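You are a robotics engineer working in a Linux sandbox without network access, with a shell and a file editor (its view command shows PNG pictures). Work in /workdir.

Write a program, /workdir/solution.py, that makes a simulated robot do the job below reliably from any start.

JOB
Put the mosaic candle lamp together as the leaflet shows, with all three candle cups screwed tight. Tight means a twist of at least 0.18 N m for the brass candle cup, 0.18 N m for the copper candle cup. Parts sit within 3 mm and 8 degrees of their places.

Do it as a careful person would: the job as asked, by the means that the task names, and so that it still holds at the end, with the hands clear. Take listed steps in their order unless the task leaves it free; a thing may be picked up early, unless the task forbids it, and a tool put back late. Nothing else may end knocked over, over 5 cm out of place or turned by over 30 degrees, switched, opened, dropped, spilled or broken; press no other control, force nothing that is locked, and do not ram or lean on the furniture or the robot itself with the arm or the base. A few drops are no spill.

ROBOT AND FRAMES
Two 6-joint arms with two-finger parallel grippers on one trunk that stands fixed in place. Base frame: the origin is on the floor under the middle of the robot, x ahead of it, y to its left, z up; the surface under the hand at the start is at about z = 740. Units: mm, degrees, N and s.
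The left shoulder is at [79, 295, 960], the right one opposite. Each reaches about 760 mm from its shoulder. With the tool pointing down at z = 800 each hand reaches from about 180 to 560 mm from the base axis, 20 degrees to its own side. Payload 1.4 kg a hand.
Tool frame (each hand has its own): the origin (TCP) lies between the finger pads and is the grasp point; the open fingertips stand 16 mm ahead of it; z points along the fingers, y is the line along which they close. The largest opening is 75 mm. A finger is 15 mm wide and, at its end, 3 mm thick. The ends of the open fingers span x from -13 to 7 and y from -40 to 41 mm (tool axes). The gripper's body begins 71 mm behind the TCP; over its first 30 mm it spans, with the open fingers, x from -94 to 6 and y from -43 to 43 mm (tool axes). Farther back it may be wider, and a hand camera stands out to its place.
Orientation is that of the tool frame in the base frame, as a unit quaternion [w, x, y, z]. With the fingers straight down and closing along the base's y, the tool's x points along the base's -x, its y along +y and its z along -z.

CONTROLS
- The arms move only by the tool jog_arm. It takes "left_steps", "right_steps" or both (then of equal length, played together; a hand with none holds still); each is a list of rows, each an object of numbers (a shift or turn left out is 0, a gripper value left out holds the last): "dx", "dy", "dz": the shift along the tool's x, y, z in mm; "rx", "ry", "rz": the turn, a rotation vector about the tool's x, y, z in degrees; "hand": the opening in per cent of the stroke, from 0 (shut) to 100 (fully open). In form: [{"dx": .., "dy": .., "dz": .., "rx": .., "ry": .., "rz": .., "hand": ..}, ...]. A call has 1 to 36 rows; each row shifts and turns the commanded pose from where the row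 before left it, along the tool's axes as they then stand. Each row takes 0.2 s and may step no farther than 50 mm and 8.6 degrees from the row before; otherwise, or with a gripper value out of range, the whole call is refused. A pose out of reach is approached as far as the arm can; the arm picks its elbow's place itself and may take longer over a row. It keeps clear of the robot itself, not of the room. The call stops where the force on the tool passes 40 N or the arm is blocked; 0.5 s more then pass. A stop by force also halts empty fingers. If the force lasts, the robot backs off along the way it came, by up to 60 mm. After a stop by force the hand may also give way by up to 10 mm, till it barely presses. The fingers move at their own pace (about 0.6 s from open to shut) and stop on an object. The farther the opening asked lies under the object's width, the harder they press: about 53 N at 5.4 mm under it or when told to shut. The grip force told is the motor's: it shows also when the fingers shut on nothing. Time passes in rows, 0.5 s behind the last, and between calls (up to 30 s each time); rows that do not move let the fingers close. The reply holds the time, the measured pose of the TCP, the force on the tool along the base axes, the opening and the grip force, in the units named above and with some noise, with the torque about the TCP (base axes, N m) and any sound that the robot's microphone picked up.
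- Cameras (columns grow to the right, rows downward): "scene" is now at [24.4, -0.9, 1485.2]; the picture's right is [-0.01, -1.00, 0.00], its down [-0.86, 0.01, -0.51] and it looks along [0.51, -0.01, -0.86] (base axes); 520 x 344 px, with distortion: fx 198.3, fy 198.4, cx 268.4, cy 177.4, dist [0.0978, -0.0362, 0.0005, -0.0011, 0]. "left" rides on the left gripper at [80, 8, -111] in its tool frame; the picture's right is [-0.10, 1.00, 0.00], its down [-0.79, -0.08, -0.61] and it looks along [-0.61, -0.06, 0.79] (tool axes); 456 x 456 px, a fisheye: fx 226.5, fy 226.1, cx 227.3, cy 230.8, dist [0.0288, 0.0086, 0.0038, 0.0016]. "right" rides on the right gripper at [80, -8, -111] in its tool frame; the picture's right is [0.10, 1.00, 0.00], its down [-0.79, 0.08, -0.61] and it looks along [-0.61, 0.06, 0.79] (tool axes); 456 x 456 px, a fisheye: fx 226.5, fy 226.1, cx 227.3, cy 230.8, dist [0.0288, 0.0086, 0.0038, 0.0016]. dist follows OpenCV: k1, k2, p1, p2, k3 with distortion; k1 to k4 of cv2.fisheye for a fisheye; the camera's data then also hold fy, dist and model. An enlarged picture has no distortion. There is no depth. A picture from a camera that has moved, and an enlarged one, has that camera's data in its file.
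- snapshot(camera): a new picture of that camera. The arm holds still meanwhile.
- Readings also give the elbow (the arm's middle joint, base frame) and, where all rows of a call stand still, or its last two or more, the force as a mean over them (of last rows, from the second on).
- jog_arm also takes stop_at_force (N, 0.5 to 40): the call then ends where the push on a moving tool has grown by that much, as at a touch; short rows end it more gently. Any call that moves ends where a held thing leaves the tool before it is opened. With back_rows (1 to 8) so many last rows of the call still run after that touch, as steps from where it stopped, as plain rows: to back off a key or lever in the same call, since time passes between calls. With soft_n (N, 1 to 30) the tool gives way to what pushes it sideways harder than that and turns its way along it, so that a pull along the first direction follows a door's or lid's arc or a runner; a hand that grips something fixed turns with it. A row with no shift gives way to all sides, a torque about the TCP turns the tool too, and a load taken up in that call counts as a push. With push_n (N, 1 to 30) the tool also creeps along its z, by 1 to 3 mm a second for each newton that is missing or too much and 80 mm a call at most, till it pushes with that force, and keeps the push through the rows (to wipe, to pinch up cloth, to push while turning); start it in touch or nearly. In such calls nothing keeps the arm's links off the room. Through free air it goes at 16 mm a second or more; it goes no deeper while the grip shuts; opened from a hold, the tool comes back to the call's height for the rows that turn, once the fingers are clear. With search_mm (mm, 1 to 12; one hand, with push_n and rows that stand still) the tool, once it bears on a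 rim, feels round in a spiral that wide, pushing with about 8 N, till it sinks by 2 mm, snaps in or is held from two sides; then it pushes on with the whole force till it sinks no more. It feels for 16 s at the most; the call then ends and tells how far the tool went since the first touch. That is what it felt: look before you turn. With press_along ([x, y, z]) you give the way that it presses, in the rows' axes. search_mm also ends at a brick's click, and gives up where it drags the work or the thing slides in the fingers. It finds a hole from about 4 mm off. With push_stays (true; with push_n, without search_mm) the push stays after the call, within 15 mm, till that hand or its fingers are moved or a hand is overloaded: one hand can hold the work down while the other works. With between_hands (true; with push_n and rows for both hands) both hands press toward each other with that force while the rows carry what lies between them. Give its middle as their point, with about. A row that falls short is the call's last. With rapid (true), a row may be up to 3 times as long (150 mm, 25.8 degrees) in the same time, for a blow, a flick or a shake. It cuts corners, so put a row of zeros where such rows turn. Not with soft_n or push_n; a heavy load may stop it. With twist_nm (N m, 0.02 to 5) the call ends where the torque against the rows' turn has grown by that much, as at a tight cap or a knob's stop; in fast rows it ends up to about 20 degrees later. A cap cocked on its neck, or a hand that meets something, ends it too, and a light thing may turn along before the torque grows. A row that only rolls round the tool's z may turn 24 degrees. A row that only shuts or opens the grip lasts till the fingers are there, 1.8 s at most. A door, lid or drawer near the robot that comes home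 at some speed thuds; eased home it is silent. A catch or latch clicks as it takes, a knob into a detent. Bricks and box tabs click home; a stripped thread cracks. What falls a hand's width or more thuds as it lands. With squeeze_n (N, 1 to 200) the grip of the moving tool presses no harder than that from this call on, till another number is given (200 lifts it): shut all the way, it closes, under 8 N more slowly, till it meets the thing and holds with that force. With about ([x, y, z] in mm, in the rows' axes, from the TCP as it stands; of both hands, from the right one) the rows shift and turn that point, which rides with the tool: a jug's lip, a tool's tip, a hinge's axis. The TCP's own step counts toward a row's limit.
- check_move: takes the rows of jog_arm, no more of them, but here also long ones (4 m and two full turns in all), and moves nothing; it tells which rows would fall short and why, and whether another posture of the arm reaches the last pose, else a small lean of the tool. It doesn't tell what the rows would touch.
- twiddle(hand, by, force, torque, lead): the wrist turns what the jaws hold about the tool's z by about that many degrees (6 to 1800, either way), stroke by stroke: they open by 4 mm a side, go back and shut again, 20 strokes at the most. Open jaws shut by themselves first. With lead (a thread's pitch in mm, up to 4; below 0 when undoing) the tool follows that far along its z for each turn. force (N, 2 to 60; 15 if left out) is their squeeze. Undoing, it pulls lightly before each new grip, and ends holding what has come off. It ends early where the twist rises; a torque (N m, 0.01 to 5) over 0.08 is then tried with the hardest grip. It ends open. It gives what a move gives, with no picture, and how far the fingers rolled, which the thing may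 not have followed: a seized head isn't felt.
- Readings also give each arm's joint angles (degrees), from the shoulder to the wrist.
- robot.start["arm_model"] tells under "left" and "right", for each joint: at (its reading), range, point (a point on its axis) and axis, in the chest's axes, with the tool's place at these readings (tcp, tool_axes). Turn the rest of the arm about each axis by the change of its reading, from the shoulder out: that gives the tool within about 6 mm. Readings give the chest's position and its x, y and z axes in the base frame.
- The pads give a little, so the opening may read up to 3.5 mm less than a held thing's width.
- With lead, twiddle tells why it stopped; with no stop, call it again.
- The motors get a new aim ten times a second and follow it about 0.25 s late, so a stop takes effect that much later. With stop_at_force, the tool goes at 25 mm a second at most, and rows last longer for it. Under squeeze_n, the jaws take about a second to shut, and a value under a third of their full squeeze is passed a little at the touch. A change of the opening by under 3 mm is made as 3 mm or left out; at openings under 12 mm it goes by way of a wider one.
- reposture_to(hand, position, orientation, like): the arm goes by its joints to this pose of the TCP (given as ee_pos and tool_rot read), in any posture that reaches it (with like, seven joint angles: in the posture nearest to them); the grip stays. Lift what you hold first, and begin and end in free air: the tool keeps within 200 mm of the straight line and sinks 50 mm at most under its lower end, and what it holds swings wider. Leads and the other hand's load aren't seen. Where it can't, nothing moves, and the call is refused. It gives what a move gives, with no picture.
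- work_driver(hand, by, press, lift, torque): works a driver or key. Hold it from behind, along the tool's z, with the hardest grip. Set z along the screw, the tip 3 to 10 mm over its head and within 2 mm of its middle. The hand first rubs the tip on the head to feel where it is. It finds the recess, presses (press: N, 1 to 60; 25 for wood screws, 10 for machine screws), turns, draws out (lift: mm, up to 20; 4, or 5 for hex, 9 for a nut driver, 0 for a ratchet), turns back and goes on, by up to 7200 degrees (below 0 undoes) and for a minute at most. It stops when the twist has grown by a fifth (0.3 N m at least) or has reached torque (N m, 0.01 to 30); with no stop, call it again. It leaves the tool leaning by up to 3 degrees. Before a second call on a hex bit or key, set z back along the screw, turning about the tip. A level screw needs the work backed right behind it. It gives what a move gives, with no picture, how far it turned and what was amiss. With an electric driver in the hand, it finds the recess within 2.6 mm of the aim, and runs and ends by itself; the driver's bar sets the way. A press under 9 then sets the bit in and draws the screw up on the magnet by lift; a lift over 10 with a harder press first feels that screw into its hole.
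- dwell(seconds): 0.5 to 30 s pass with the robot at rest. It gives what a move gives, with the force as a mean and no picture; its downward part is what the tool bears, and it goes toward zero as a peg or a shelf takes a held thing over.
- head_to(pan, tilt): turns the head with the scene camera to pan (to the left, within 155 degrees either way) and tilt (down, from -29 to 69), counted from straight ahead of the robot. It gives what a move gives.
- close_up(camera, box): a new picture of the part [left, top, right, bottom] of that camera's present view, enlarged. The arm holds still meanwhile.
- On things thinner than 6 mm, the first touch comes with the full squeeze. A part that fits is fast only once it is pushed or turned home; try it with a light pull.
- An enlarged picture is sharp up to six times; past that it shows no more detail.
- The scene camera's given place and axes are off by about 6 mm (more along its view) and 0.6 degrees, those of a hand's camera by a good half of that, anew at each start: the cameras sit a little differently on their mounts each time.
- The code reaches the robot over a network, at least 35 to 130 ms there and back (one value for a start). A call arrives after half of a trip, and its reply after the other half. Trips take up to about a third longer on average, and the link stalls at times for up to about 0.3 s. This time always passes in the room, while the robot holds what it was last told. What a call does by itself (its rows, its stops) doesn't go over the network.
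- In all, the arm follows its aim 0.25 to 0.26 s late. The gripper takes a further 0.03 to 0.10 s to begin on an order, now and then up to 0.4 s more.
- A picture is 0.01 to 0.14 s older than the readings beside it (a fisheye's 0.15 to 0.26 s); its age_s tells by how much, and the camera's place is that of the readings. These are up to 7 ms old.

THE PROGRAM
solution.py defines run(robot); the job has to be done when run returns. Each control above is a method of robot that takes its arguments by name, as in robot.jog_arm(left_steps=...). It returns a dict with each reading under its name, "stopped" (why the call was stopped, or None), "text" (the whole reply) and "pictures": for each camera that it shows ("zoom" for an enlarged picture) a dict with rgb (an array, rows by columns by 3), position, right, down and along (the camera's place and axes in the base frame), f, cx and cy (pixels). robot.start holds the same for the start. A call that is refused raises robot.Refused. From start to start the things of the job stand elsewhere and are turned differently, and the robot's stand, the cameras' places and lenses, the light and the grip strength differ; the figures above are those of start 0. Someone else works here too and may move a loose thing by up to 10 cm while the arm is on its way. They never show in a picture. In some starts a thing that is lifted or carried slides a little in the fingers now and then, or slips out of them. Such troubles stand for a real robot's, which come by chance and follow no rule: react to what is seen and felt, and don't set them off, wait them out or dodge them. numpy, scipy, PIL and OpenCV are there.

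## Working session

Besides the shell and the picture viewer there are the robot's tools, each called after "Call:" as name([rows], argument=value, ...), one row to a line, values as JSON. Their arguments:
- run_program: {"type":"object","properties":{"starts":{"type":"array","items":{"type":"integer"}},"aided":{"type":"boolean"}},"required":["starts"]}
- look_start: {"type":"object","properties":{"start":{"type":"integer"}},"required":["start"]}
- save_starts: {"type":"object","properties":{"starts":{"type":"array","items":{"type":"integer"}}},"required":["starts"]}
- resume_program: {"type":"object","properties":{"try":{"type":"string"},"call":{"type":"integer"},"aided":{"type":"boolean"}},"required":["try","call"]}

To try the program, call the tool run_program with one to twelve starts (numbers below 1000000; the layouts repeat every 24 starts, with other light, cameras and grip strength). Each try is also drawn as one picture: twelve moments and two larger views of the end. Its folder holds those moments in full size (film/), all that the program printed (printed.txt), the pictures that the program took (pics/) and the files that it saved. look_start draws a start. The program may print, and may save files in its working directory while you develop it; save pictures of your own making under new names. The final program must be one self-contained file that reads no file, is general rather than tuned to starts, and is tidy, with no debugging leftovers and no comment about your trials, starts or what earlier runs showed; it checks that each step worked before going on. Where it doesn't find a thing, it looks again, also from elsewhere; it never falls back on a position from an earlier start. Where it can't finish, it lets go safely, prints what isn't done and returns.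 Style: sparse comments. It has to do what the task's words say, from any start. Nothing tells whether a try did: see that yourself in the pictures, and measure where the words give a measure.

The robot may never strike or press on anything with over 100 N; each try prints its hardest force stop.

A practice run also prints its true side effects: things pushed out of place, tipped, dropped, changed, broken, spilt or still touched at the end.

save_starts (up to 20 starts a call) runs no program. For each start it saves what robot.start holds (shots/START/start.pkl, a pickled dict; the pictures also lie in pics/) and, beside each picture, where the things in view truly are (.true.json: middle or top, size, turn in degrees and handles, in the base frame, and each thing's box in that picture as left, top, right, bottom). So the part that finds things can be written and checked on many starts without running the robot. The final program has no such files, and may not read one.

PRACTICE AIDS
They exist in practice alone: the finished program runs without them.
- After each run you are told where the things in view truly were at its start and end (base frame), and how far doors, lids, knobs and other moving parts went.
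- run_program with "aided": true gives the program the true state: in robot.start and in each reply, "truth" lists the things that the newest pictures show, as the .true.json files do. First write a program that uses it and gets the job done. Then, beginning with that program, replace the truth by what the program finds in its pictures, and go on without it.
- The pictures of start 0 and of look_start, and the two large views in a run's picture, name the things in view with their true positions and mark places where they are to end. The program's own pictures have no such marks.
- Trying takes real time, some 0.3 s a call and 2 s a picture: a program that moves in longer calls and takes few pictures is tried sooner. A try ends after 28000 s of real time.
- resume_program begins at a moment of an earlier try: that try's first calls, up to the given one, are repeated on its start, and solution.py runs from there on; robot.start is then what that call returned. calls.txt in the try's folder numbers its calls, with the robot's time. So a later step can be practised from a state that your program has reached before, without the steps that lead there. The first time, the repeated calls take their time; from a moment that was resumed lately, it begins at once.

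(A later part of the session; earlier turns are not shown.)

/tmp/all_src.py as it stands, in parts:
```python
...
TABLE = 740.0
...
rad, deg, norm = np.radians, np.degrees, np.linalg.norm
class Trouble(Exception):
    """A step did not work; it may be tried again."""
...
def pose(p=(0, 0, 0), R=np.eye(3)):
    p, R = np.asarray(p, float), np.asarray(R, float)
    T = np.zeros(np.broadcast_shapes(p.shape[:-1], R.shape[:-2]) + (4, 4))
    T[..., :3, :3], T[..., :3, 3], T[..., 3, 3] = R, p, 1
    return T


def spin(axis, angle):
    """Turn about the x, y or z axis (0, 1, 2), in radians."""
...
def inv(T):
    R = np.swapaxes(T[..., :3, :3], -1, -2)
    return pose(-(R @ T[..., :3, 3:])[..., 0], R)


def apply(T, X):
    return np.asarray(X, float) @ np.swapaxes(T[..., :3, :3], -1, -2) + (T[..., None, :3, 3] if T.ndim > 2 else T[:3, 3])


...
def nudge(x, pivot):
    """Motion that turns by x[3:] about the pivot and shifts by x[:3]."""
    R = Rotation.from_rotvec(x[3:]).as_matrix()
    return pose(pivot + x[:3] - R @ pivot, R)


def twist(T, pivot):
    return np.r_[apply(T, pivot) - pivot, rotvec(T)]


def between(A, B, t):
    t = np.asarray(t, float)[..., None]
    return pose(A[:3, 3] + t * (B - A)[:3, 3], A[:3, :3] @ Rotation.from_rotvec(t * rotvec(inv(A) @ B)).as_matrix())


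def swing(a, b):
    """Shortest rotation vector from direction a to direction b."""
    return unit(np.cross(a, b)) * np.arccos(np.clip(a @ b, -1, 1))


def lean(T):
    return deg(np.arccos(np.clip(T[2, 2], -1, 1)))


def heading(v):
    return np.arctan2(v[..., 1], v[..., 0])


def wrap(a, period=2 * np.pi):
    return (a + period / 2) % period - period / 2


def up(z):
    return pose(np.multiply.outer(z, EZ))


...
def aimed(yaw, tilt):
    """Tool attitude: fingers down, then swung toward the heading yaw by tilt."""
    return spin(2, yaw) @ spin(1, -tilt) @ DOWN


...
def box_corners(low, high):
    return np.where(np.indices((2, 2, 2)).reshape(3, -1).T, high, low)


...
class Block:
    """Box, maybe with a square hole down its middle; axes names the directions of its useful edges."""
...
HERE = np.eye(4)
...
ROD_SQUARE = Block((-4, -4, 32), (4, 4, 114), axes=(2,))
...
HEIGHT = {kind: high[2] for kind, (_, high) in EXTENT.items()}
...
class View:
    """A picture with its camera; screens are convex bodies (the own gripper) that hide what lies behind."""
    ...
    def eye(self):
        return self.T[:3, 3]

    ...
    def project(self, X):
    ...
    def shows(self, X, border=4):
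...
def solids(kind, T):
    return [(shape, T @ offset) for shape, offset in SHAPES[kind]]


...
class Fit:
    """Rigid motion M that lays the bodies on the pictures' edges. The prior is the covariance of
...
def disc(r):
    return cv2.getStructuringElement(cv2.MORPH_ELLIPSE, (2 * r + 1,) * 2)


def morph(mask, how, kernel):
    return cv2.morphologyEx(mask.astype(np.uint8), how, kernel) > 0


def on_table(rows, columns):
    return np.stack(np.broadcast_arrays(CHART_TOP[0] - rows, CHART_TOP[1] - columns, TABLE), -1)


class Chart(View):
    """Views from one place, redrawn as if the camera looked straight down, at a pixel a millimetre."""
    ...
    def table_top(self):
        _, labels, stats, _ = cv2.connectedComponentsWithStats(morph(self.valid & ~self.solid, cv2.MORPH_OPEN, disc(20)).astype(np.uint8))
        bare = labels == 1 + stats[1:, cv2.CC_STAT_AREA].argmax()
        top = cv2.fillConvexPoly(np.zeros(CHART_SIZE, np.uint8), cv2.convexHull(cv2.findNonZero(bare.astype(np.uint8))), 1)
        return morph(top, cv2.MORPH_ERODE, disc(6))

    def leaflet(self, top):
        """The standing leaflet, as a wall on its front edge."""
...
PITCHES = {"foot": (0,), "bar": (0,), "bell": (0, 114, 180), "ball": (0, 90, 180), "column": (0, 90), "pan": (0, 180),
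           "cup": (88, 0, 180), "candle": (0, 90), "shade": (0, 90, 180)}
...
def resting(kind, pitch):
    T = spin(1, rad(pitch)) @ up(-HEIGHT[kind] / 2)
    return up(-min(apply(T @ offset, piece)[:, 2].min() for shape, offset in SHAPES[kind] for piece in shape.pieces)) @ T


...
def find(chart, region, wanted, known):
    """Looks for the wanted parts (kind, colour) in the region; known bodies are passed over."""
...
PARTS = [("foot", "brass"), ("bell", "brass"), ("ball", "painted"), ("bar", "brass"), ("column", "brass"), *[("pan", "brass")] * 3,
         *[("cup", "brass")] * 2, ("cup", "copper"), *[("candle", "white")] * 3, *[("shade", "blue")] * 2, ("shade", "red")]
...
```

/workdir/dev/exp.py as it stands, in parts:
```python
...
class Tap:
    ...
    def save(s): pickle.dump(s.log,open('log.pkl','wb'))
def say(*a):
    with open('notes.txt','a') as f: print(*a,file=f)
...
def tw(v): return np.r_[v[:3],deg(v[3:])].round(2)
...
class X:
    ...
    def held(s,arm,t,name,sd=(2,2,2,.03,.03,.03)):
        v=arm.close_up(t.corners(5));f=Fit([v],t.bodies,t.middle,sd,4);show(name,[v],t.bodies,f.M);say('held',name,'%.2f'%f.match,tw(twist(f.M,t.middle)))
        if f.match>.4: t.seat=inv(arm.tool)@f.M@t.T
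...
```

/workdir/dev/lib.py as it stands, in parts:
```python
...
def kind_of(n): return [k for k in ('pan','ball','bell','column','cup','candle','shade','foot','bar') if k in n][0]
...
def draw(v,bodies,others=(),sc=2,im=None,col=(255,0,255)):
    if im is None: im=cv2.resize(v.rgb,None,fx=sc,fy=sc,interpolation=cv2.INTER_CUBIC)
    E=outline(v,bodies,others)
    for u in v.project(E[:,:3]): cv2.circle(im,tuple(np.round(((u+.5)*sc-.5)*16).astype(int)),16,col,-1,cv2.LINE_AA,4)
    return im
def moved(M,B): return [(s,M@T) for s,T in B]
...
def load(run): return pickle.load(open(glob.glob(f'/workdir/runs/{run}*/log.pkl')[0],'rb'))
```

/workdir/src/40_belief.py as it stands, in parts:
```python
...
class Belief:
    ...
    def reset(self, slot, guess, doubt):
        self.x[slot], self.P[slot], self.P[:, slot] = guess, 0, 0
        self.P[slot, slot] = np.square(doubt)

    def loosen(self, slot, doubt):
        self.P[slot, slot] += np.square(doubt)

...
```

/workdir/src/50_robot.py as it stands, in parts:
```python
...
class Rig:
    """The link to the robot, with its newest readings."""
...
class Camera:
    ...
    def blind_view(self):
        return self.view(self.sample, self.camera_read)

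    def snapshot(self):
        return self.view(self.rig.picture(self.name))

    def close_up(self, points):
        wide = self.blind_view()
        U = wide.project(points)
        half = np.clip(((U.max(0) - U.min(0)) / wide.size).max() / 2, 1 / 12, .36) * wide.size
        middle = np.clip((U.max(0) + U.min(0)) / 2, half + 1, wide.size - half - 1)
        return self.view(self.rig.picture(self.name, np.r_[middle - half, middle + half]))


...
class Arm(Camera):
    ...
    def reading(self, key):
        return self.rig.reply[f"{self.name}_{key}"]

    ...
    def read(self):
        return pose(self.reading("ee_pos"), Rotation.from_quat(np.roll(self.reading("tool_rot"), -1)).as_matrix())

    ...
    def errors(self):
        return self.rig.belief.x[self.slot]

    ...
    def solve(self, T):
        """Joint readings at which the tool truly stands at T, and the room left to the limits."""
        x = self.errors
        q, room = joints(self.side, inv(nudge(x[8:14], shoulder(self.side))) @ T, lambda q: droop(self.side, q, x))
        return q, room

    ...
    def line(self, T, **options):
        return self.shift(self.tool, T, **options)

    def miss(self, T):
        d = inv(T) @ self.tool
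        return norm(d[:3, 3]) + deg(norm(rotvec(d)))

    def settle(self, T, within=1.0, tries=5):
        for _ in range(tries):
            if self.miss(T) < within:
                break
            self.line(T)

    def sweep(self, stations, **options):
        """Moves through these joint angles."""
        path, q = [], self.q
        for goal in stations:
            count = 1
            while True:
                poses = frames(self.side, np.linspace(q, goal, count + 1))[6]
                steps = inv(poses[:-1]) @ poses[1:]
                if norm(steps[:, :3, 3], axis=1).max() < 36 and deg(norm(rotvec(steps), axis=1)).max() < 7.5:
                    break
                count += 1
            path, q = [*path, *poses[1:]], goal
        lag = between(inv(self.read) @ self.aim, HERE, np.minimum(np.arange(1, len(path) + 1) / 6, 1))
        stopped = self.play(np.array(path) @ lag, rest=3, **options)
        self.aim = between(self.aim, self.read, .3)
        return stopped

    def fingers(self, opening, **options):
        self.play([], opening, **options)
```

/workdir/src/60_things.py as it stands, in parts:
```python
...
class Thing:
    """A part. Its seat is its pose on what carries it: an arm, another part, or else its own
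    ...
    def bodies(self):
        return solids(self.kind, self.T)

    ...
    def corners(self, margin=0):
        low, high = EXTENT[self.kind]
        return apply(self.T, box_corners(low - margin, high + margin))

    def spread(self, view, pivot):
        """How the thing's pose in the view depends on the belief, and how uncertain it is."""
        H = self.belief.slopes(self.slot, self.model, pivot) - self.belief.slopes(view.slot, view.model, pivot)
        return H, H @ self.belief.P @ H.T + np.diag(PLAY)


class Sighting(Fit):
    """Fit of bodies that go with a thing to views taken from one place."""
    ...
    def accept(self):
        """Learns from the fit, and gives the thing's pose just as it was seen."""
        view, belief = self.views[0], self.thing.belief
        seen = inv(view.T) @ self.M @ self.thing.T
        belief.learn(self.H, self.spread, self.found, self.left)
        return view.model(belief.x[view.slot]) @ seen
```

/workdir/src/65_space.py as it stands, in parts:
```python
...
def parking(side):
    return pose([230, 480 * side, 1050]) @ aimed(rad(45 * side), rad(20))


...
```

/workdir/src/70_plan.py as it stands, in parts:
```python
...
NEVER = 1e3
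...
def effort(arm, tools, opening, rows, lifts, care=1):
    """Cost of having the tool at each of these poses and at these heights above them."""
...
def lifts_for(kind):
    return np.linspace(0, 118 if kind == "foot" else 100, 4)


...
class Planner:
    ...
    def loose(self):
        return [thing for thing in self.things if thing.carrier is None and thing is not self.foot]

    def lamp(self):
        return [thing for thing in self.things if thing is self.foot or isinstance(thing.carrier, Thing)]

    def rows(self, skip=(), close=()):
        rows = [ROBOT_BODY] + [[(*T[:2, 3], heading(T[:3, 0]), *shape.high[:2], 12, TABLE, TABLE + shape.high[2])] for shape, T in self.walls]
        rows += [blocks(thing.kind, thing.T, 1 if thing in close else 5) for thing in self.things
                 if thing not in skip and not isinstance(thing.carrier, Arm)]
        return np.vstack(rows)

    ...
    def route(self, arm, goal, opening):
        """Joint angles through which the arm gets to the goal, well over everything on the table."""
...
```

```bash
cd /workdir; python3 - <<'E'
s=open('src/70_plan.py').read()
s=s.replace("if thing.carrier is None and thing is not self.foot]","if thing.carrier is None and not thing.fitted]")
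s=s.replace("if thing is self.foot or isinstance(thing.carrier, Thing)]","if thing.fitted]")
open('src/70_plan.py','w').write(s)
s=open('src/50_robot.py').read()
s=s.replace('''    def sweep(self''','''    def lower(self, goal, step=3, steer=1.0):
        """Sinks to the goal, or till something bears the hand; tells how far above the goal it stays."""
        strain, sent = 0, 0
        while True:
            T = self.tool
            height = (T - goal)[2, 3]
            if height < .7:
                return height
            drop = np.clip(height, 2, step)
            stopped = self.shift(T, up(-drop) @ between(T, up(height) @ goal, steer), rest=2)
            sent += drop
            strain = max(0, strain + drop - 1.3 * (T - self.tool)[2, 3]) * (sent > 6)
            if stopped or strain > 3:
                self.shift(T, up(strain) @ T)
                return (self.tool - goal)[2, 3]

    def sweep(self''')
open('src/50_robot.py','w').write(s)
E
cat > src/80_bench.py <<'E'


# ---------------------------------------------------------------- keeping track of the things

GOOD_MATCH = .38
PLATFORM = (Block((-180, -450, 600), (172, 450, 850)), HERE)


class Bench(Planner):
    """Moves the arms about in free air and keeps the places of the things up to date."""

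    def __init__(self, rig):
        super().__init__(rig)
        self.missing = [Thing(rig.belief, *part) for part in PARTS]
        self.foot, self.top, self.alarms = self.missing[0], None, []
        self.foot.fitted = True

    def others(self, *skip):
        return self.walls + [body for thing in self.things if thing not in skip for body in thing.bodies]

    def travel(self, arm, T, opening=None):
        q, room = arm.solve(T)
        if room < -3:
            raise Trouble(f"the {arm.name} arm cannot reach there")
        if arm.sweep(self.route(arm, q, max(arm.gap, opening or 0)), opening=opening):
            raise Trouble(f"the {arm.name} arm met something")

    def park(self, arm):
        if arm.miss(parking(arm.side)) > 70:
            self.travel(arm, parking(arm.side))

    def use(self, arm):
        self.park(self.rig.arms[arm.side > 0])

    def lose(self, thing):
        self.things.remove(thing)
        self.missing.append(thing)

    def gather(self, chart, region):
        """Looks for the missing parts in a chart."""
        wanted = [(thing.kind, thing.colour) for thing in self.missing]
        for part, base, seat, _ in find(chart, region, wanted, [PLATFORM, *self.others()]):
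            thing = next(thing for thing in self.missing if (thing.kind, thing.colour) == part)
            thing.put(base, seat, (12, 12, .1))
            fit = Sighting([chart], thing, thing.bodies, thing.middle, self.others())
            if fit.match > .3 and fit.surprise < 2:
                fit.accept()
            self.missing.remove(thing)
            self.things.append(thing)

    def survey(self):
        """Charts the table with the head camera, and with the hands' where that is not enough."""
        head = self.rig.head
        for arm in self.rig.arms:
            self.park(arm)
        wide = head.turn(0, 58)
        chart = Chart([head.close_up(apply(wide.T, np.array([[u - .3, v - .198, 1], [u + .3, v + .198, 1]]) * 800))
                       for v in (-.195, .185) for u in (-.575, 0, .575)])
        if self.top is None:
            self.top = chart.table_top()
            self.walls = chart.leaflet(self.top)
        for thing in self.loose():
            shown = chart.draw(thing.bodies) > 0
            if (chart.draw(self.others(thing))[shown] > 0).mean() < .4:
                fit = Sighting([chart], thing, thing.bodies, thing.middle, self.others(thing))
                if fit.match < .3 or chart.solid[shown].mean() < .5:
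                    self.lose(thing)
        self.gather(chart, self.top)
        for y, x, tilt in ((230, 480, 20), (-230, 480, 20), (380, 330, -5), (-380, 330, -5), (150, 330, -5), (-150, 330, -5), (150, 600, 45), (-150, 600, 45)):
            arm, T = self.rig.arms[y < 0], pose([x, y, 1030]) @ aimed(0, rad(tilt))
            if self.missing and effort(arm, T[None], 60, self.rows(), [0])[0] < NEVER:
                self.use(arm)
                self.travel(arm, T)
                self.gather(Chart([arm.snapshot()]), self.top)

    def glance(self, arm, spot):
        """Makes sure that nothing unknown lies near the spot."""
        chart = Chart([arm.snapshot()])
        known = morph(chart.draw([PLATFORM, *self.others()]), cv2.MORPH_DILATE, disc(14))
        X = on_table(*np.nonzero(morph(chart.solid & self.top & ~known, cv2.MORPH_OPEN, disc(5))))
        near = norm(X[:, :2] - spot[:2], axis=1) < 170
        for alarm in self.alarms:
            near &= norm(X - alarm, axis=1) > 25
        if near.any():
            self.alarms += list(X[near][::max(1, near.sum() // 20)])
            raise Trouble("something has been moved")

    def look(self, arm, thing, group=(), points=None):
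        """Takes a close look at a thing, and gives its pose as seen."""
        group = [thing, *group]
        for attempt in range(2):
            pivot = thing.middle if points is None else points.mean(0)
            search = min(3 + 3 * np.sqrt(np.diag(thing.spread(arm.blind_view(), pivot)[1])[:3].max()), 32)
            frame = thing.corners() if points is None else points
            view = arm.close_up((frame[:, None] + box_corners(-search, search)).reshape(-1, 3))
            fit = Sighting([view], thing, [body for each in group for body in each.bodies], pivot, self.others(*group), search)
            if fit.match > GOOD_MATCH and fit.surprise < 5:
                return fit.accept()
            self.rig.belief.loosen(thing.slot, (7, 7, .1))
        return None

    def sight(self, arm, thing):
        """As look, for a thing that has to be there."""
        seen = self.look(arm, thing)
        if seen is None:
            if not thing.fitted:
                self.lose(thing)
            raise Trouble(f"the {thing} is not where it was")
        return seen

    def facing_right(self, arm, thing):
        """Checks which end of a lying part is which, and puts that right."""
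        view = arm.close_up(thing.corners(8))
        flips = [nudge(np.r_[np.zeros(5), turn], thing.middle) @ thing.T for turn in (0, np.pi)]
        fits = [Fit([view], solids(thing.kind, T), thing.middle, (4, 4, 1, .01, .01, .2), 8, self.others(thing)) for T in flips]
        wrong = fits[1].match > max(fits[0].match, GOOD_MATCH)
        if wrong:
            thing.put(fits[1].M @ flips[1] @ inv(thing.seat), thing.seat)
        return not wrong

    def in_hand(self, arm):
        """Measures how the load sits between the fingers."""
        thing = arm.load
        if arm.gap < arm.width - 7:
            return False
        axes = np.kron(np.eye(2), arm.tool[:3, :3])
        for slide in (3, 9):
            view = arm.close_up(thing.corners(slide + 2))
            doubt = axes @ np.diag(np.square([slide, 1.5, slide, .02, slide / 50, .02])) @ axes.T
            fit = Fit([view], thing.bodies, arm.tool[:3, 3], doubt, slide + 1)
            if fit.match > GOOD_MATCH:
                thing.seat = inv(arm.tool) @ fit.M @ thing.T
                return True
        return False

    def square_rod(self, arm):
        """Measures how the square part of the rod is turned."""
        foot = self.foot
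        view = arm.close_up(apply(foot.T, box_corners([-12, -12, 70], [12, 12, 125])))
        fits = [Fit([view], [(ROD_SQUARE, foot.T @ turn)], foot.middle, (1, 1, .01, .005, .005, .15), 3, self.others(foot), foot.bodies[2:])
                for turn in spin(2, rad(np.arange(0, 90, 10)))]
        best = max(fits, key=lambda fit: fit.match)
        self.rig.belief.reset(foot.slot[2:], heading((best.M @ best.bodies[0][1])[:3, 0]), .01)
        return best.match > .5

    def viewpoint(self, arm, thing, yaws, tilts, heights):
        """Goes to a safe pose from which the arm's camera shows the thing."""
        poses = np.array([pose([*thing.middle[:2], TABLE + height]) @ spin(2, rad(yaw)) @ pose([back, 0, 0]) @ aimed(0, rad(tilt))
                          for yaw in yaws for tilt in tilts for height in heights
                          for back in [100 - (height + 100) * np.tan(rad(min(tilt + 25, 55)))]])
        costs = effort(arm, poses, 60, self.rows() + [0, 0, 0, 0, 0, 20, 0, 20], [0], 2)
        if costs.min() < NEVER:
            self.use(arm)
            self.travel(arm, poses[costs.argmin()], 60)
        return costs.min() < NEVER

    def calibrate(self, arm):
        """Looks at a few things from several postures, to learn how arm and camera are off."""
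        marks = sorted((thing for thing in self.loose() if thing.kind not in ("cup", "bar")),
                       key=lambda thing: norm(thing.middle[:2] - [430, 250 * arm.side]))
        for yaw, tilt in ((0, 0), (-80, -22), (80, -22), (0, 45), (80, 20), (-80, 20)):
            if any(self.viewpoint(arm, mark, [yaw - 15, yaw, yaw + 15], [tilt], [150, 190]) for mark in marks[:4]):
                view = arm.blind_view()
                shown = [thing for thing in marks if view.shows(thing.corners(10), 50).all()]
                for thing in sorted(shown, key=lambda thing: norm(thing.middle - view.eye))[:3]:
                    self.look(arm, thing)
E
cat > src/85_hands.py <<'E'


# ---------------------------------------------------------------- picking up, setting down and sliding

SQUEEZE = {"shade": 25, "candle": 15}


def righted(tool, thing, goal):
    """The tool pose, near the planned one, that brings the held part to the goal."""
    T, axis = tool @ thing.seat, goal[:3, 2]
    if abs(axis[2]) < .9:
        axis = apply(spin(2, heading(T[:3, 2]) - heading(axis)), axis)
    turn = nudge(np.r_[np.zeros(3), swing(T[:3, 2], axis)], np.zeros(3))
    if thing.kind == "bar":
        turn = spin(2, wrap(heading(goal[:3, 0]) - heading((turn @ T)[:3, 0]), np.pi)) @ turn
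    middle = [0, 0, HEIGHT[thing.kind] / 2]
    return pose(apply(goal, middle) - apply(turn @ T, middle)) @ turn @ tool


class Hands(Bench):
    def take(self, thing, move):
        """Closes the hand on a part; tells whether the plan for it still held."""
        arm, grip, lifts = move.arm, move.grip, lifts_for(thing.kind)
        self.use(arm)
        self.travel(arm, up(lifts[-1]) @ thing.T @ move.hold, grip.opening)
        if abs(thing.T[2, 2]) < .9 and not self.facing_right(arm, thing):
            return False
        seen = self.sight(arm, thing)
        self.glance(arm, thing.middle)
        tool = seen @ move.hold
        if effort(arm, (thing.T @ move.hold)[None], grip.opening, self.rows([thing], self.things), lifts)[0] >= NEVER:
            return False
        above = thing.corners()[:, 2].max() + 24 - tool[2, 3]
        for height in ([above] if above < lifts[-1] - 15 else []) + [10]:
            self.go(arm, up(height) @ seen @ move.hold)
            seen = self.sight(arm, thing)
        tool = seen @ move.hold
        arm.settle(up(8) @ tool, 2)
        if arm.lower(tool, 4) > 5:
            raise Trouble(f"the hand does not get down to the {thing}")
        arm.slack = inv(arm.read) @ arm.aim
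        arm.fingers(0, squeeze_n=SQUEEZE.get(thing.kind, 200), rest=4)
        if not grip.width - 7 < arm.gap < grip.width + 4:
            raise Trouble(f"the hand missed the {thing}")
        arm.width = arm.gap
        return True

    def go(self, arm, T, **options):
        if arm.line(T, rest=2, **options):
            raise Trouble(f"the {arm.name} hand met something")
        arm.settle(T, 3, 2)

    def pick(self, thing, move):
        if not self.take(thing, move):
            return False
        arm = move.arm
        seat, planned = inv(arm.tool) @ thing.T, inv(move.grip.T)
        seat = pose(apply(seat, [0, 0, HEIGHT[thing.kind] / 2]) * [1, 0, 1], planned[:3, :3]) @ up(-HEIGHT[thing.kind] / 2)
        thing.carrier, thing.seat, arm.load = arm, seat, thing
        arm.shift(arm.tool, up(100) @ arm.tool, pace=15)
        self.check_load(arm)
        return True

    def check_load(self, arm):
        thing = arm.load
        if not self.in_hand(arm):
            raise Trouble(f"the {thing} has slipped")

    def let_go(self, arm, opening, lift):
        arm.fingers(opening, rest=3)
        arm.load = None
        T = arm.tool
        arm.shift(T, up(lift) @ T, pace=12, rest=2)

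    def set_down(self, thing, move):
        arm, goal = move.arm, move.goal
        self.travel(arm, up(100) @ righted(move.place, thing, goal))
        self.check_load(arm)
        self.glance(arm, goal[:3, 3])
        self.go(arm, up(16) @ righted(move.place, thing, goal))
        self.check_load(arm)
        place = righted(move.place, thing, goal)
        arm.settle(up(13) @ place, 1.5)
        if arm.lower(up(-6) @ place) > 12:
            raise Trouble(f"something is in the way of the {thing}")
        seat = resting(thing.kind, min(PITCHES[thing.kind], key=lambda pitch: abs(pitch - lean(goal))))
        thing.put(pose(thing.middle) @ spin(2, heading(thing.T[:3, 0 if goal[2, 2] > .9 else 2])), seat)
        self.let_go(arm, move.grip.opening, 100)
        self.sight(arm, thing)

    def slide(self, thing, move):
        """Drags a heavy part over the table."""
        if not self.take(thing, move):
            return False
        arm, start = move.arm, arm_tool(move)
        return True
E
cat > dev/trace.py <<'E'
from exp import *
import lib
def wrap_method(cls,name,after):
    f=getattr(cls,name)
    def g(self,*a,**k):
        r=f(self,*a,**k);after(self,r,*a,**k);return r
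    setattr(cls,name,g)
STATE=dict(n=0,tap=None,pics=True)
def calls(): return len(STATE['tap'].log)-1+STATE.get('base',0)
_init=Fit.__init__
def fit_init(self,views,bodies,pivot,prior,search=0,fixed=(),moving=(),start=HERE):
    _init(self,views,bodies,pivot,prior,search,fixed,moving,start)
    if isinstance(views[0],Chart): return
    fr=sys._getframe(1)
    while fr.f_code.co_name in('__init__','<listcomp>'): fr=fr.f_back
    who=fr.f_code.co_name;th=fr.f_locals.get('thing','')
    STATE['n']+=1;tag='%04d_%d_%s'%(calls(),STATE['n'],who)
    say('  fit',tag,th,'m%.2f'%self.match,'n',self.count,'s%.0f'%search,tw(twist(self.M,self.pivot)))
    if STATE['pics'] and who!='square_rod':
        os.makedirs('fits',exist_ok=True)
        im=draw(views[0],moved(self.M,bodies),list(fixed)+moved(self.M,moving),sc=1.5);cv2.imwrite('fits/'+tag+'.jpg',im[...,::-1],[1,80])
Fit.__init__=fit_init
_lower=Arm.lower
def lower(self,goal,*a,**k):
    rec=[];sh=self.shift
    def shift(A,B,**o):
        z=self.tool[2,3];r=sh(A,B,**o);rec.append('%.1f/%.1f'%((A-B)[2,3],z-self.tool[2,3]));return r
    self.shift=shift
    try: r=_lower(self,goal,*a,**k)
    finally: del self.shift
    say('  lower',calls(),' '.join(rec),'left %.1f'%r,'miss',tw(twist(self.tool@inv(goal),goal[:3,3])),'F',self.reading('wrist_force'));return r
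Arm.lower=lower
def tl(T): return '%d/%d'%(deg(heading(-T[:3,0])),-deg(np.arcsin(T[2,0])))
def truth_of(thing):
    tr=[t for t in STATE['tap'].truth or [] if kind_of(t['name'])==thing.kind]
    if not tr: return None
    t=min(tr,key=lambda t:norm(np.array(t['centre'])-thing.middle));return np.round(np.array(t['centre'])-thing.middle,1),t['yaw'],t['tilt']
def before(cls,name,fn):
    f=getattr(cls,name)
    def g(self,*a,**k):
        fn(self,*a,**k);return f(self,*a,**k)
    setattr(cls,name,g)
before(Hands,'take',lambda s,t,m:say('TAKE',calls(),t,t.middle.round(),m.arm.name,tl(t.T@m.hold),'>',tl(m.place if m.place.ndim==2 else m.place[-1]),m.goal[:3,3].round(),'w',m.grip.width,'cost %.0f'%m.cost))
wrap_method(Hands,'take',lambda s,r,t,m:say('  took',r,'gap',m.arm.gap,'truth',truth_of(t)))
wrap_method(Hands,'set_down',lambda s,r,t,m:say('  set',t,'truth',truth_of(t)))
wrap_method(Bench,'in_hand',lambda s,r,a:say('  seat',r,'gap',a.gap,'mid',apply(a.load.seat,[0,0,HEIGHT[a.load.kind]/2]),'lean %.1f'%lean(a.load.T)))
wrap_method(Bench,'survey',lambda s,r:say('SURVEY',calls(),len(s.things),'missing',[str(t) for t in s.missing]))
_ti=Trouble.__init__
Trouble.__init__=lambda s,*a:(_ti(s,*a),say('TROUBLE',calls(),*a))[0]
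def checkpoint(job,name):
    rig=job.rig;tap=rig.robot;rig.robot=None;pickle.dump((job,calls()),open(f'state_{name}.pkl','wb'));rig.robot=tap;say('CHECKPOINT',name,'call',calls())
def begin(robot,path=None,pics=True):
    tap=STATE['tap']=Tap(robot);STATE['pics']=pics
    if path is None: return tap,None
    job,STATE['base']=pickle.load(open(path,'rb'));job.rig.robot=tap;return tap,job
E
cat > solution.py <<'E'
import sys; sys.path.insert(0,'/workdir/dev')
from trace_ import *
def run(robot):
    tap,_=begin(robot);job=Hands(Rig(tap))
    try:
        job.survey()
        for arm in job.rig.arms:
            job.calibrate(arm);say('ERR',deg(arm.errors[:8]),arm.errors[8:11],deg(arm.errors[11:14]),arm.errors[14:17],deg(arm.errors[17:]))
            if job.viewpoint(arm,job.foot,range(-90,91,15),[30,45,60],[120,160,200]):
                job.look(arm,job.foot);say('square',job.square_rod(arm),deg(heading(job.foot.T[:3,0])),truth_of(job.foot))
        for t in job.things: say(t,truth_of(t))
        checkpoint(job,'cal')
    finally: tap.save()
E
mv dev/trace.py dev/trace_.py; cp solution.py /tmp/sol_a.py; python3 dev/mock.py 0 2>&1 | tail -5
```

```text
0 22
```

Call:
run_program(starts=[0,1,3], aided=true)

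```text
start 0: the program ran to its end; ended at 103 s after 59 calls; force stops 0; side effects: none; picture: runs/017_start0/film.png
truly, at the start (base frame, mm): lamp foot middle [551.0, 66.0, 826.0], turned 158.0 degrees; brass bell middle [315.0, 102.0, 753.0], turned -36.0 degrees; painted ball middle [444.0, 223.0, 762.0], turned 76.0 degrees; arm bar middle [638.0, 380.0, 752.0], turned 91.0 degrees; brass column middle [314.0, -72.0, 762.0], turned -115.0 degrees; drip pan middle [412.0, 447.0, 746.0], turned 72.0 degrees; short candle middle [414.0, -78.0, 761.0], turned -155.0 degrees; blue mosaic shade middle [577.0, -92.0, 780.0], turned 2.0 degrees; drip pan middle [262.0, 261.0, 746.0], turned 96.0 degrees; short candle middle [423.0, 157.0, 761.0], turned -99.0 degrees; blue mosaic shade middle [693.0, -252.0, 780.0], turned -42.0 degrees; drip pan middle [567.0, 275.0, 746.0], turned -1.0 degrees; short candle middle [382.0, -320.0, 761.0], turned 63.0 degrees; red mosaic shade middle [491.0, -124.0, 780.0], turned -101.0 degrees; brass candle cup middle [672.0, -86.0, 754.0], turned 140.0 degrees; brass candle cup middle [673.0, -160.0, 754.0], turned 72.0 degrees
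truly, at the end (base frame, mm): lamp foot middle [551.0, 66.0, 826.0], turned 158.0 degrees; brass bell middle [315.0, 102.0, 753.0], turned -36.0 degrees; painted ball middle [444.0, 223.0, 762.0], turned 76.0 degrees; arm bar middle [638.0, 380.0, 752.0], turned 91.0 degrees; brass column middle [314.0, -72.0, 762.0], turned -115.0 degrees; drip pan middle [412.0, 447.0, 746.0], turned 72.0 degrees; short candle middle [414.0, -78.0, 761.0], turned -155.0 degrees; blue mosaic shade middle [577.0, -92.0, 780.0], turned 2.0 degrees; drip pan middle [262.0, 261.0, 746.0], turned 96.0 degrees; short candle middle [423.0, 157.0, 761.0], turned -99.0 degrees; blue mosaic shade middle [693.0, -252.0, 780.0], turned -42.0 degrees; drip pan middle [567.0, 275.0, 746.0], turned -1.0 degrees; short candle middle [382.0, -320.0, 761.0], turned 63.0 degrees; red mosaic shade middle [491.0, -124.0, 780.0], turned -101.0 degrees; brass candle cup middle [672.0, -86.0, 754.0], turned 140.0 degrees; brass candle cup middle [673.0, -160.0, 754.0], turned 72.0 degrees

start 1: the program ran to its end; ended at 101 s after 57 calls; force stops 0; side effects: none; picture: runs/017_start1/film.png
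truly, at the start (base frame, mm): lamp foot middle [688.0, -194.0, 826.0], turned -141.0 degrees; brass bell middle [382.0, 365.0, 753.0], turned 95.0 degrees; painted ball middle [362.0, 16.0, 762.0], turned 30.0 degrees; arm bar middle [547.0, -4.0, 752.0], turned -161.0 degrees; brass column middle [503.0, -190.0, 762.0], turned 169.0 degrees; drip pan middle [571.0, 206.0, 746.0], turned -105.0 degrees; short candle middle [477.0, -248.0, 761.0], turned -159.0 degrees; blue mosaic shade middle [660.0, -363.0, 780.0], turned 51.0 degrees; drip pan middle [420.0, 148.0, 746.0], turned -40.0 degrees; short candle middle [656.0, 87.0, 761.0], turned -127.0 degrees; blue mosaic shade middle [333.0, -77.0, 780.0], turned -178.0 degrees; drip pan middle [536.0, 304.0, 746.0], turned 9.0 degrees; short candle middle [489.0, -509.0, 761.0], turned 160.0 degrees; red mosaic shade middle [549.0, -479.0, 780.0], turned -175.0 degrees; brass candle cup middle [531.0, -314.0, 754.0], turned 137.0 degrees; brass candle cup middle [489.0, -408.0, 754.0], turned 119.0 degrees
truly, at the end (base frame, mm): lamp foot middle [688.0, -194.0, 826.0], turned -141.0 degrees; brass bell middle [382.0, 365.0, 753.0], turned 95.0 degrees; painted ball middle [362.0, 16.0, 762.0], turned 30.0 degrees; arm bar middle [547.0, -4.0, 752.0], turned -161.0 degrees; brass column middle [503.0, -190.0, 762.0], turned 169.0 degrees; drip pan middle [571.0, 206.0, 746.0], turned -105.0 degrees; short candle middle [477.0, -248.0, 761.0], turned -159.0 degrees; blue mosaic shade middle [660.0, -363.0, 780.0], turned 51.0 degrees; drip pan middle [420.0, 148.0, 746.0], turned -40.0 degrees; short candle middle [656.0, 87.0, 761.0], turned -127.0 degrees; blue mosaic shade middle [333.0, -77.0, 780.0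], turned -178.0 degrees; drip pan middle [536.0, 304.0, 746.0], turned 9.0 degrees; short candle middle [489.0, -509.0, 761.0], turned 160.0 degrees; red mosaic shade middle [549.0, -479.0, 780.0], turned -175.0 degrees; brass candle cup middle [531.0, -314.0, 754.0], turned 137.0 degrees; brass candle cup middle [489.0, -408.0, 754.0], turned 119.0 degrees

start 3: the program ran to its end; ended at 105 s after 56 calls; force stops 0; side effects: none; picture: runs/017_start3/film.png
truly, at the start (base frame, mm): lamp foot middle [365.0, 64.0, 826.0], turned -66.0 degrees; brass bell middle [394.0, -120.0, 753.0], turned 3.0 degrees; painted ball middle [577.0, 135.0, 762.0], turned -16.0 degrees; arm bar middle [420.0, 420.0, 752.0], turned 169.0 degrees; brass column middle [503.0, -72.0, 762.0], turned -124.0 degrees; drip pan middle [550.0, 303.0, 746.0], turned -149.0 degrees; short candle middle [649.0, -326.0, 761.0], turned -90.0 degrees; blue mosaic shade middle [686.0, -25.0, 780.0], turned 2.0 degrees; drip pan middle [447.0, 292.0, 746.0], turned 169.0 degrees; short candle middle [445.0, -370.0, 761.0], turned -3.0 degrees; blue mosaic shade middle [511.0, -233.0, 780.0], turned -2.0 degrees; drip pan middle [643.0, 308.0, 746.0], turned 176.0 degrees; short candle middle [495.0, 27.0, 761.0], turned -115.0 degrees; red mosaic shade middle [273.0, -326.0, 780.0], turned -57.0 degrees; brass candle cup middle [634.0, 45.0, 754.0], turned 88.0 degrees; brass candle cup middle [474.0, -143.0, 754.0], turned -166.0 degrees
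truly, at the end (base frame, mm): lamp foot middle [365.0, 64.0, 826.0], turned -66.0 degrees; brass bell middle [394.0, -120.0, 753.0], turned 3.0 degrees; painted ball middle [577.0, 135.0, 762.0], turned -16.0 degrees; arm bar middle [420.0, 420.0, 752.0], turned 169.0 degrees; brass column middle [503.0, -72.0, 762.0], turned -124.0 degrees; drip pan middle [550.0, 303.0, 746.0], turned -149.0 degrees; short candle middle [649.0, -326.0, 761.0], turned -90.0 degrees; blue mosaic shade middle [686.0, -25.0, 780.0], turned 2.0 degrees; drip pan middle [447.0, 292.0, 746.0], turned 169.0 degrees; short candle middle [445.0, -370.0, 761.0], turned -3.0 degrees; blue mosaic shade middle [511.0, -233.0, 780.0], turned -2.0 degrees; drip pan middle [643.0, 308.0, 746.0], turned 176.0 degrees; short candle middle [495.0, 27.0, 761.0], turned -115.0 degrees; red mosaic shade middle [273.0, -326.0, 780.0], turned -57.0 degrees; brass candle cup middle [634.0, 45.0, 754.0], turned 88.0 degrees; brass candle cup middle [474.0, -143.0, 754.0], turned -166.0 degrees
```

```bash
cd /workdir; cat runs/017_start0/notes.txt; grep -E "ERR|square |SURVEY|TROUBLE" runs/017_start[13]/notes.txt; ls runs/017_start0 runs/017_start0/fits | head -60
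```

```text
SURVEY 11 17 missing []
  fit 0013_1_look white candle m0.99 n 109 s26 [ 1.56  6.24 -5.93  1.36  1.52  1.38]
  fit 0014_2_look painted ball m0.92 n 459 s12 [ 3.67 -1.26  0.11  0.5   1.22 -1.16]
  fit 0016_3_look white candle m0.99 n 154 s16 [ 1.55 -1.35  0.05  0.19 -0.08  0.23]
  fit 0017_4_look painted ball m0.89 n 504 s7 [ 1.58 -0.19  2.07  0.33 -0.02  0.09]
  fit 0018_5_look brass pan m0.84 n 171 s12 [-0.26  2.29 -2.54 -0.09 -0.51 -0.7 ]
  fit 0020_6_look painted ball m0.92 n 505 s8 [-1.07 -2.39  2.08 -0.71 -0.4  -1.13]
  fit 0021_7_look brass pan m0.90 n 262 s8 [ 1.12 -1.06 -2.43 -0.07  0.53 -0.3 ]
  fit 0022_8_look brass pan m0.83 n 207 s6 [-0.56 -1.82 -4.07 -0.09 -0.77  0.43]
  fit 0024_9_look white candle m0.95 n 113 s11 [ 0.36 -1.49 -2.03  0.53  0.06  0.43]
  fit 0025_10_look painted ball m0.77 n 419 s7 [-1.84 -0.48  0.77  0.05  0.03  0.29]
  fit 0026_11_look brass pan m0.88 n 152 s8 [ 3.03  0.9   0.41  0.08  0.07 -0.11]
  fit 0028_12_look white candle m0.97 n 137 s6 [-1.02  0.23 -0.68  0.16  0.03  0.23]
  fit 0029_13_look painted ball m0.81 n 454 s5 [-0.69 -1.1   0.28 -0.02  0.    0.2 ]
  fit 0030_14_look brass pan m0.77 n 196 s5 [-0.03  1.46  0.04 -0.07  0.    0.04]
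  fit 0032_15_look brass pan m0.77 n 261 s5 [ 1.09 -2.18 -0.87  0.1  -0.23  0.23]
  fit 0033_16_look painted ball m0.76 n 454 s5 [0.53 1.29 0.64 0.06 0.03 0.08]
  fit 0034_17_look white candle m0.88 n 108 s5 [ 0.58 -0.68  0.66 -0.14 -0.04 -0.04]
ERR [-0.3  -0.16  0.9  -3.57 -1.26  1.83  0.6   0.52] [-14.04   3.31   5.23] [ 0.16 -0.09  0.12] [ 4.17 -0.62 -3.18] [ 0.15 -0.4  -0.02]
  fit 0036_18_look brass foot m0.87 n 330 s7 [-0.04 -2.41  0.02  0.14  0.09 -9.85]
  fit 0037_19_square_rod  m0.97 n 192 s3 [-0.15  0.33  0.    0.01 -0.02 -2.56]
  fit 0037_20_square_rod  m0.98 n 192 s3 [ -0.15   0.34   0.     0.01  -0.02 -12.46]
  fit 0037_21_square_rod  m0.50 n 256 s3 [-1.64 -0.37 -0.    0.   -0.01 11.8 ]
  fit 0037_22_square_rod  m0.50 n 256 s3 [-1.64 -0.37 -0.    0.   -0.01  1.87]
  fit 0037_23_square_rod  m0.48 n 256 s3 [ 1.56  0.39  0.    0.01 -0.02 -6.23]
  fit 0037_24_square_rod  m0.65 n 190 s3 [-0.09  0.27  0.    0.01 -0.02 18.95]
  fit 0037_25_square_rod  m0.65 n 190 s3 [-0.07  0.17  0.    0.01 -0.02 10.51]
  fit 0037_26_square_rod  m0.97 n 192 s3 [-0.15  0.31  0.    0.01 -0.03 17.22]
  fit 0037_27_square_rod  m0.97 n 192 s3 [-0.15  0.32  0.    0.01 -0.02  7.33]
square True -21.742503241751034 (array([ 1.9,  2.7, -0.2]), 158.0, 0)
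  fit 0040_28_look white candle m0.99 n 114 s24 [ 5.11  6.93 -2.37  2.17 -0.28  0.55]
  fit 0041_29_look white candle m0.98 n 57 s32 [ 3.83 -0.4  -3.66 -0.33  0.53 -0.78]
  fit 0043_30_look white candle m0.98 n 124 s17 [-1.98  3.9   1.07  0.51  0.11 -0.58]
  fit 0045_31_look white candle m0.99 n 125 s11 [-2.2  -0.57 -1.12 -0.14  0.26 -0.5 ]
  fit 0047_32_look brass column m0.93 n 296 s14 [-0.43  4.06  0.79  0.33 -0.01 -0.05]
  fit 0048_33_look white candle m0.88 n 115 s8 [ 0.44  0.66  0.27 -0.01 -0.08  0.09]
  fit 0049_34_look red shade m0.87 n 309 s8 [ 0.01  0.11 -0.22  0.04  0.16  0.03]
  fit 0051_35_look white candle m0.96 n 124 s6 [-0.67  1.96 -0.22 -0.11  0.05  0.28]
  fit 0052_36_look red shade m0.91 n 242 s8 [-0.44 -1.4   2.01  0.2  -0.22  0.01]
  fit 0053_37_look white candle m0.96 n 69 s7 [-1.18  0.44  0.21  0.05  0.07  0.05]
  fit 0055_38_look white candle m0.90 n 123 s6 [ 0.94 -0.26  0.02 -0.11  0.03  0.1 ]
  fit 0056_39_look blue shade m0.80 n 183 s9 [ 0.17 -0.68  1.06  0.02 -0.11  0.01]
ERR [ 0.23  0.19  0.19 -0.7   2.09 -0.01  0.77  0.44] [-5.49  1.65 -2.44] [ 0.13 -0.81  0.12] [ 2.27  1.21 -4.07] [ 0.07  0.02 -0.04]
  fit 0058_40_look brass foot m0.91 n 315 s8 [ 2.8  -1.77  0.72  0.08  0.11 -0.14]
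  fit 0059_41_square_rod  m0.94 n 190 s3 [-0.47 -0.34 -0.    0.02  0.01 -0.57]
  fit 0059_42_square_rod  m0.94 n 190 s3 [ -0.48  -0.34  -0.     0.02   0.01 -10.46]
  fit 0059_43_square_rod  m0.97 n 255 s3 [ 0.77  1.36 -0.   -0.05 -0.02  2.78]
  fit 0059_44_square_rod  m0.97 n 255 s3 [ 0.78  1.35 -0.   -0.05 -0.02 -7.04]
  fit 0059_45_square_rod  m0.97 n 255 s3 [  0.77   1.35  -0.    -0.06  -0.02 -16.85]
  fit 0059_46_square_rod  m0.64 n 191 s3 [ 0.02 -0.2   0.   -0.01 -0.01 -0.13]
  fit 0059_47_square_rod  m0.64 n 191 s3 [ 0.09 -0.2   0.   -0.02 -0.01 -9.58]
  fit 0059_48_square_rod  m0.94 n 190 s3 [-0.45 -0.35 -0.    0.02  0.01 19.22]
  fit 0059_49_square_rod  m0.94 n 190 s3 [-0.46 -0.34 -0.    0.02  0.01  9.32]
square True 1.050948849290847 (array([ 0.3,  2.2, -0.2]), 158.0, 0)
brass cup (array([1.9, 1.6, 0.6]), 72.0, 88)
red shade (array([2.8, 1.5, 0. ]), -101.0, 0)
white candle (array([ 2.8,  1.2, -3. ]), -155.0, 0)
white candle (array([ 0.7, -0.5, -3. ]), -99.0, 0)
brass column (array([ 4.3,  1.4, -0.5]), -115.0, 0)
brass pan (array([ 0.1, -4. ,  0. ]), 72.0, 0)
painted ball (array([ 1. , -0.4,  0. ]), 76.0, 0)
brass pan (array([-0.2, -1.2,  0. ]), -1.0, 0)
brass pan (array([ 2.5, -1.3,  0. ]), 96.0, 0)
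white candle (array([ 2.3,  2.9, -3. ]), 63.0, 0)
brass bell (array([ 2.4, -0.3,  0. ]), -36.0, 0)
brass foot (array([ 0.3,  2.2, -0.2]), 158.0, 0)
blue shade (array([1. , 2.6, 0. ]), -42.0, 0)
copper cup (array([226.9, 122.6,   0.6]), 72.0, 88)
brass bar (array([-0.1, -0.8, -0.5]), 91.0, 0)
blue shade (array([1.4, 1.5, 0. ]), 2.0, 0)
brass cup (array([1.7, 2.5, 0.6]), 140.0, 88)
CHECKPOINT cal call 59
runs/017_start1/notes.txt:SURVEY 11 17 missing []
runs/017_start1/notes.txt:ERR [ 0.13  1.04  1.19 -3.28  1.06  5.29  0.26  0.59] [-5.83  4.31  5.97] [-0.08 -0.98 -0.07] [-1.57 -1.12 -0.52] [-0.04 -0.09 -0.07]
runs/017_start1/notes.txt:square True 39.52591426373243 (array([-4.3,  3. , -0.2]), -141.0, 0)
runs/017_start1/notes.txt:ERR [-0.11  0.61  0.76  1.02 -0.    1.96  0.65  0.54] [ 8.66 -1.66 -0.78] [-0.05 -0.87 -0.06] [ 6.6  -0.31 -8.3 ] [-0.32  0.18  0.04]
runs/017_start1/notes.txt:square True 128.84778893138747 (array([-4.4,  3.3, -0.2]), -141.0, 0)
runs/017_start3/notes.txt:SURVEY 11 17 missing []
runs/017_start3/notes.txt:ERR [ 0.01  1.29 -0.98 -3.28  0.54  0.84  0.52  0.35] [-17.73   0.35  -0.64] [-0.28 -0.76 -0.02] [ 2.13 -1.37 -4.66] [-0.17 -0.15  0.03]
runs/017_start3/notes.txt:square True 24.374715315375887 (array([-1.7,  2.4, -0.2]), -66.0, 0)
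runs/017_start3/notes.txt:ERR [-0.05  0.51 -1.62 -4.05  0.85 -3.21  0.56  0.77] [-26.39   3.31  -0.99] [ 0.04 -0.46 -0.02] [ 1.83  0.85 -0.7 ] [ 0.33 -0.23 -0.11]
runs/017_start3/notes.txt:square True 113.53136323397827 (array([-1.7,  0.8, -0.2]), -66.0, 0)
runs/017_start0:
calls.txt
film
film.png
fits
log.pkl
notes.txt
pics
printed.txt
solution.py
state_cal.pkl

runs/017_start0/fits:
0013_1_look.jpg
0014_2_look.jpg
0016_3_look.jpg
0017_4_look.jpg
0018_5_look.jpg
0020_6_look.jpg
0021_7_look.jpg
0022_8_look.jpg
0024_9_look.jpg
0025_10_look.jpg
0026_11_look.jpg
0028_12_look.jpg
0029_13_look.jpg
0030_14_look.jpg
0032_15_look.jpg
0033_16_look.jpg
0034_17_look.jpg
0036_18_look.jpg
0040_28_look.jpg
0041_29_look.jpg
0043_30_look.jpg
0045_31_look.jpg
0047_32_look.jpg
0048_33_look.jpg
0049_34_look.jpg
0051_35_look.jpg
0052_36_look.jpg
0053_37_look.jpg
0055_38_look.jpg
0056_39_look.jpg
0058_40_look.jpg
```

```bash
cd /workdir/dev; cat > /tmp/t2.py <<'E'
import sys; sys.path.insert(0,'/workdir/dev')
from lib import *
ims=[]
log=load('017_start0')
for k in (37,59): ims.append(cv2.resize(log[k][2]['pictures']['zoom']['rgb'],(500,500)))
for g in (75,40,0):
    p,T,tool,gap=pickle.load(open(f'/workdir/runs/014_start3/fing{g}.pkl','rb'));v=View(p);v.T=T;im=cv2.resize(v.rgb,(500,500));sc=500/v.rgb.shape[0]
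    for s in (1,-1):
        for X in [(7,0,16),(-6,0,16),(7,3,16),(7,0,-8),(7,7,-8)]:
            u=v.project(apply(tool,(np.array(X)+[0,gap/2,0])*[1,s,1]));cv2.circle(im,tuple((u*sc).astype(int)),2,(255,0,255),-1)
    ims.append(im)
ims.append(cv2.resize(pickle.load(open('/workdir/shots/3/start.pkl','rb'))['pictures']['left']['rgb'],(500,500)))
save(ims)
E
python3 /tmp/t2.py
```

```text
(no output)
```

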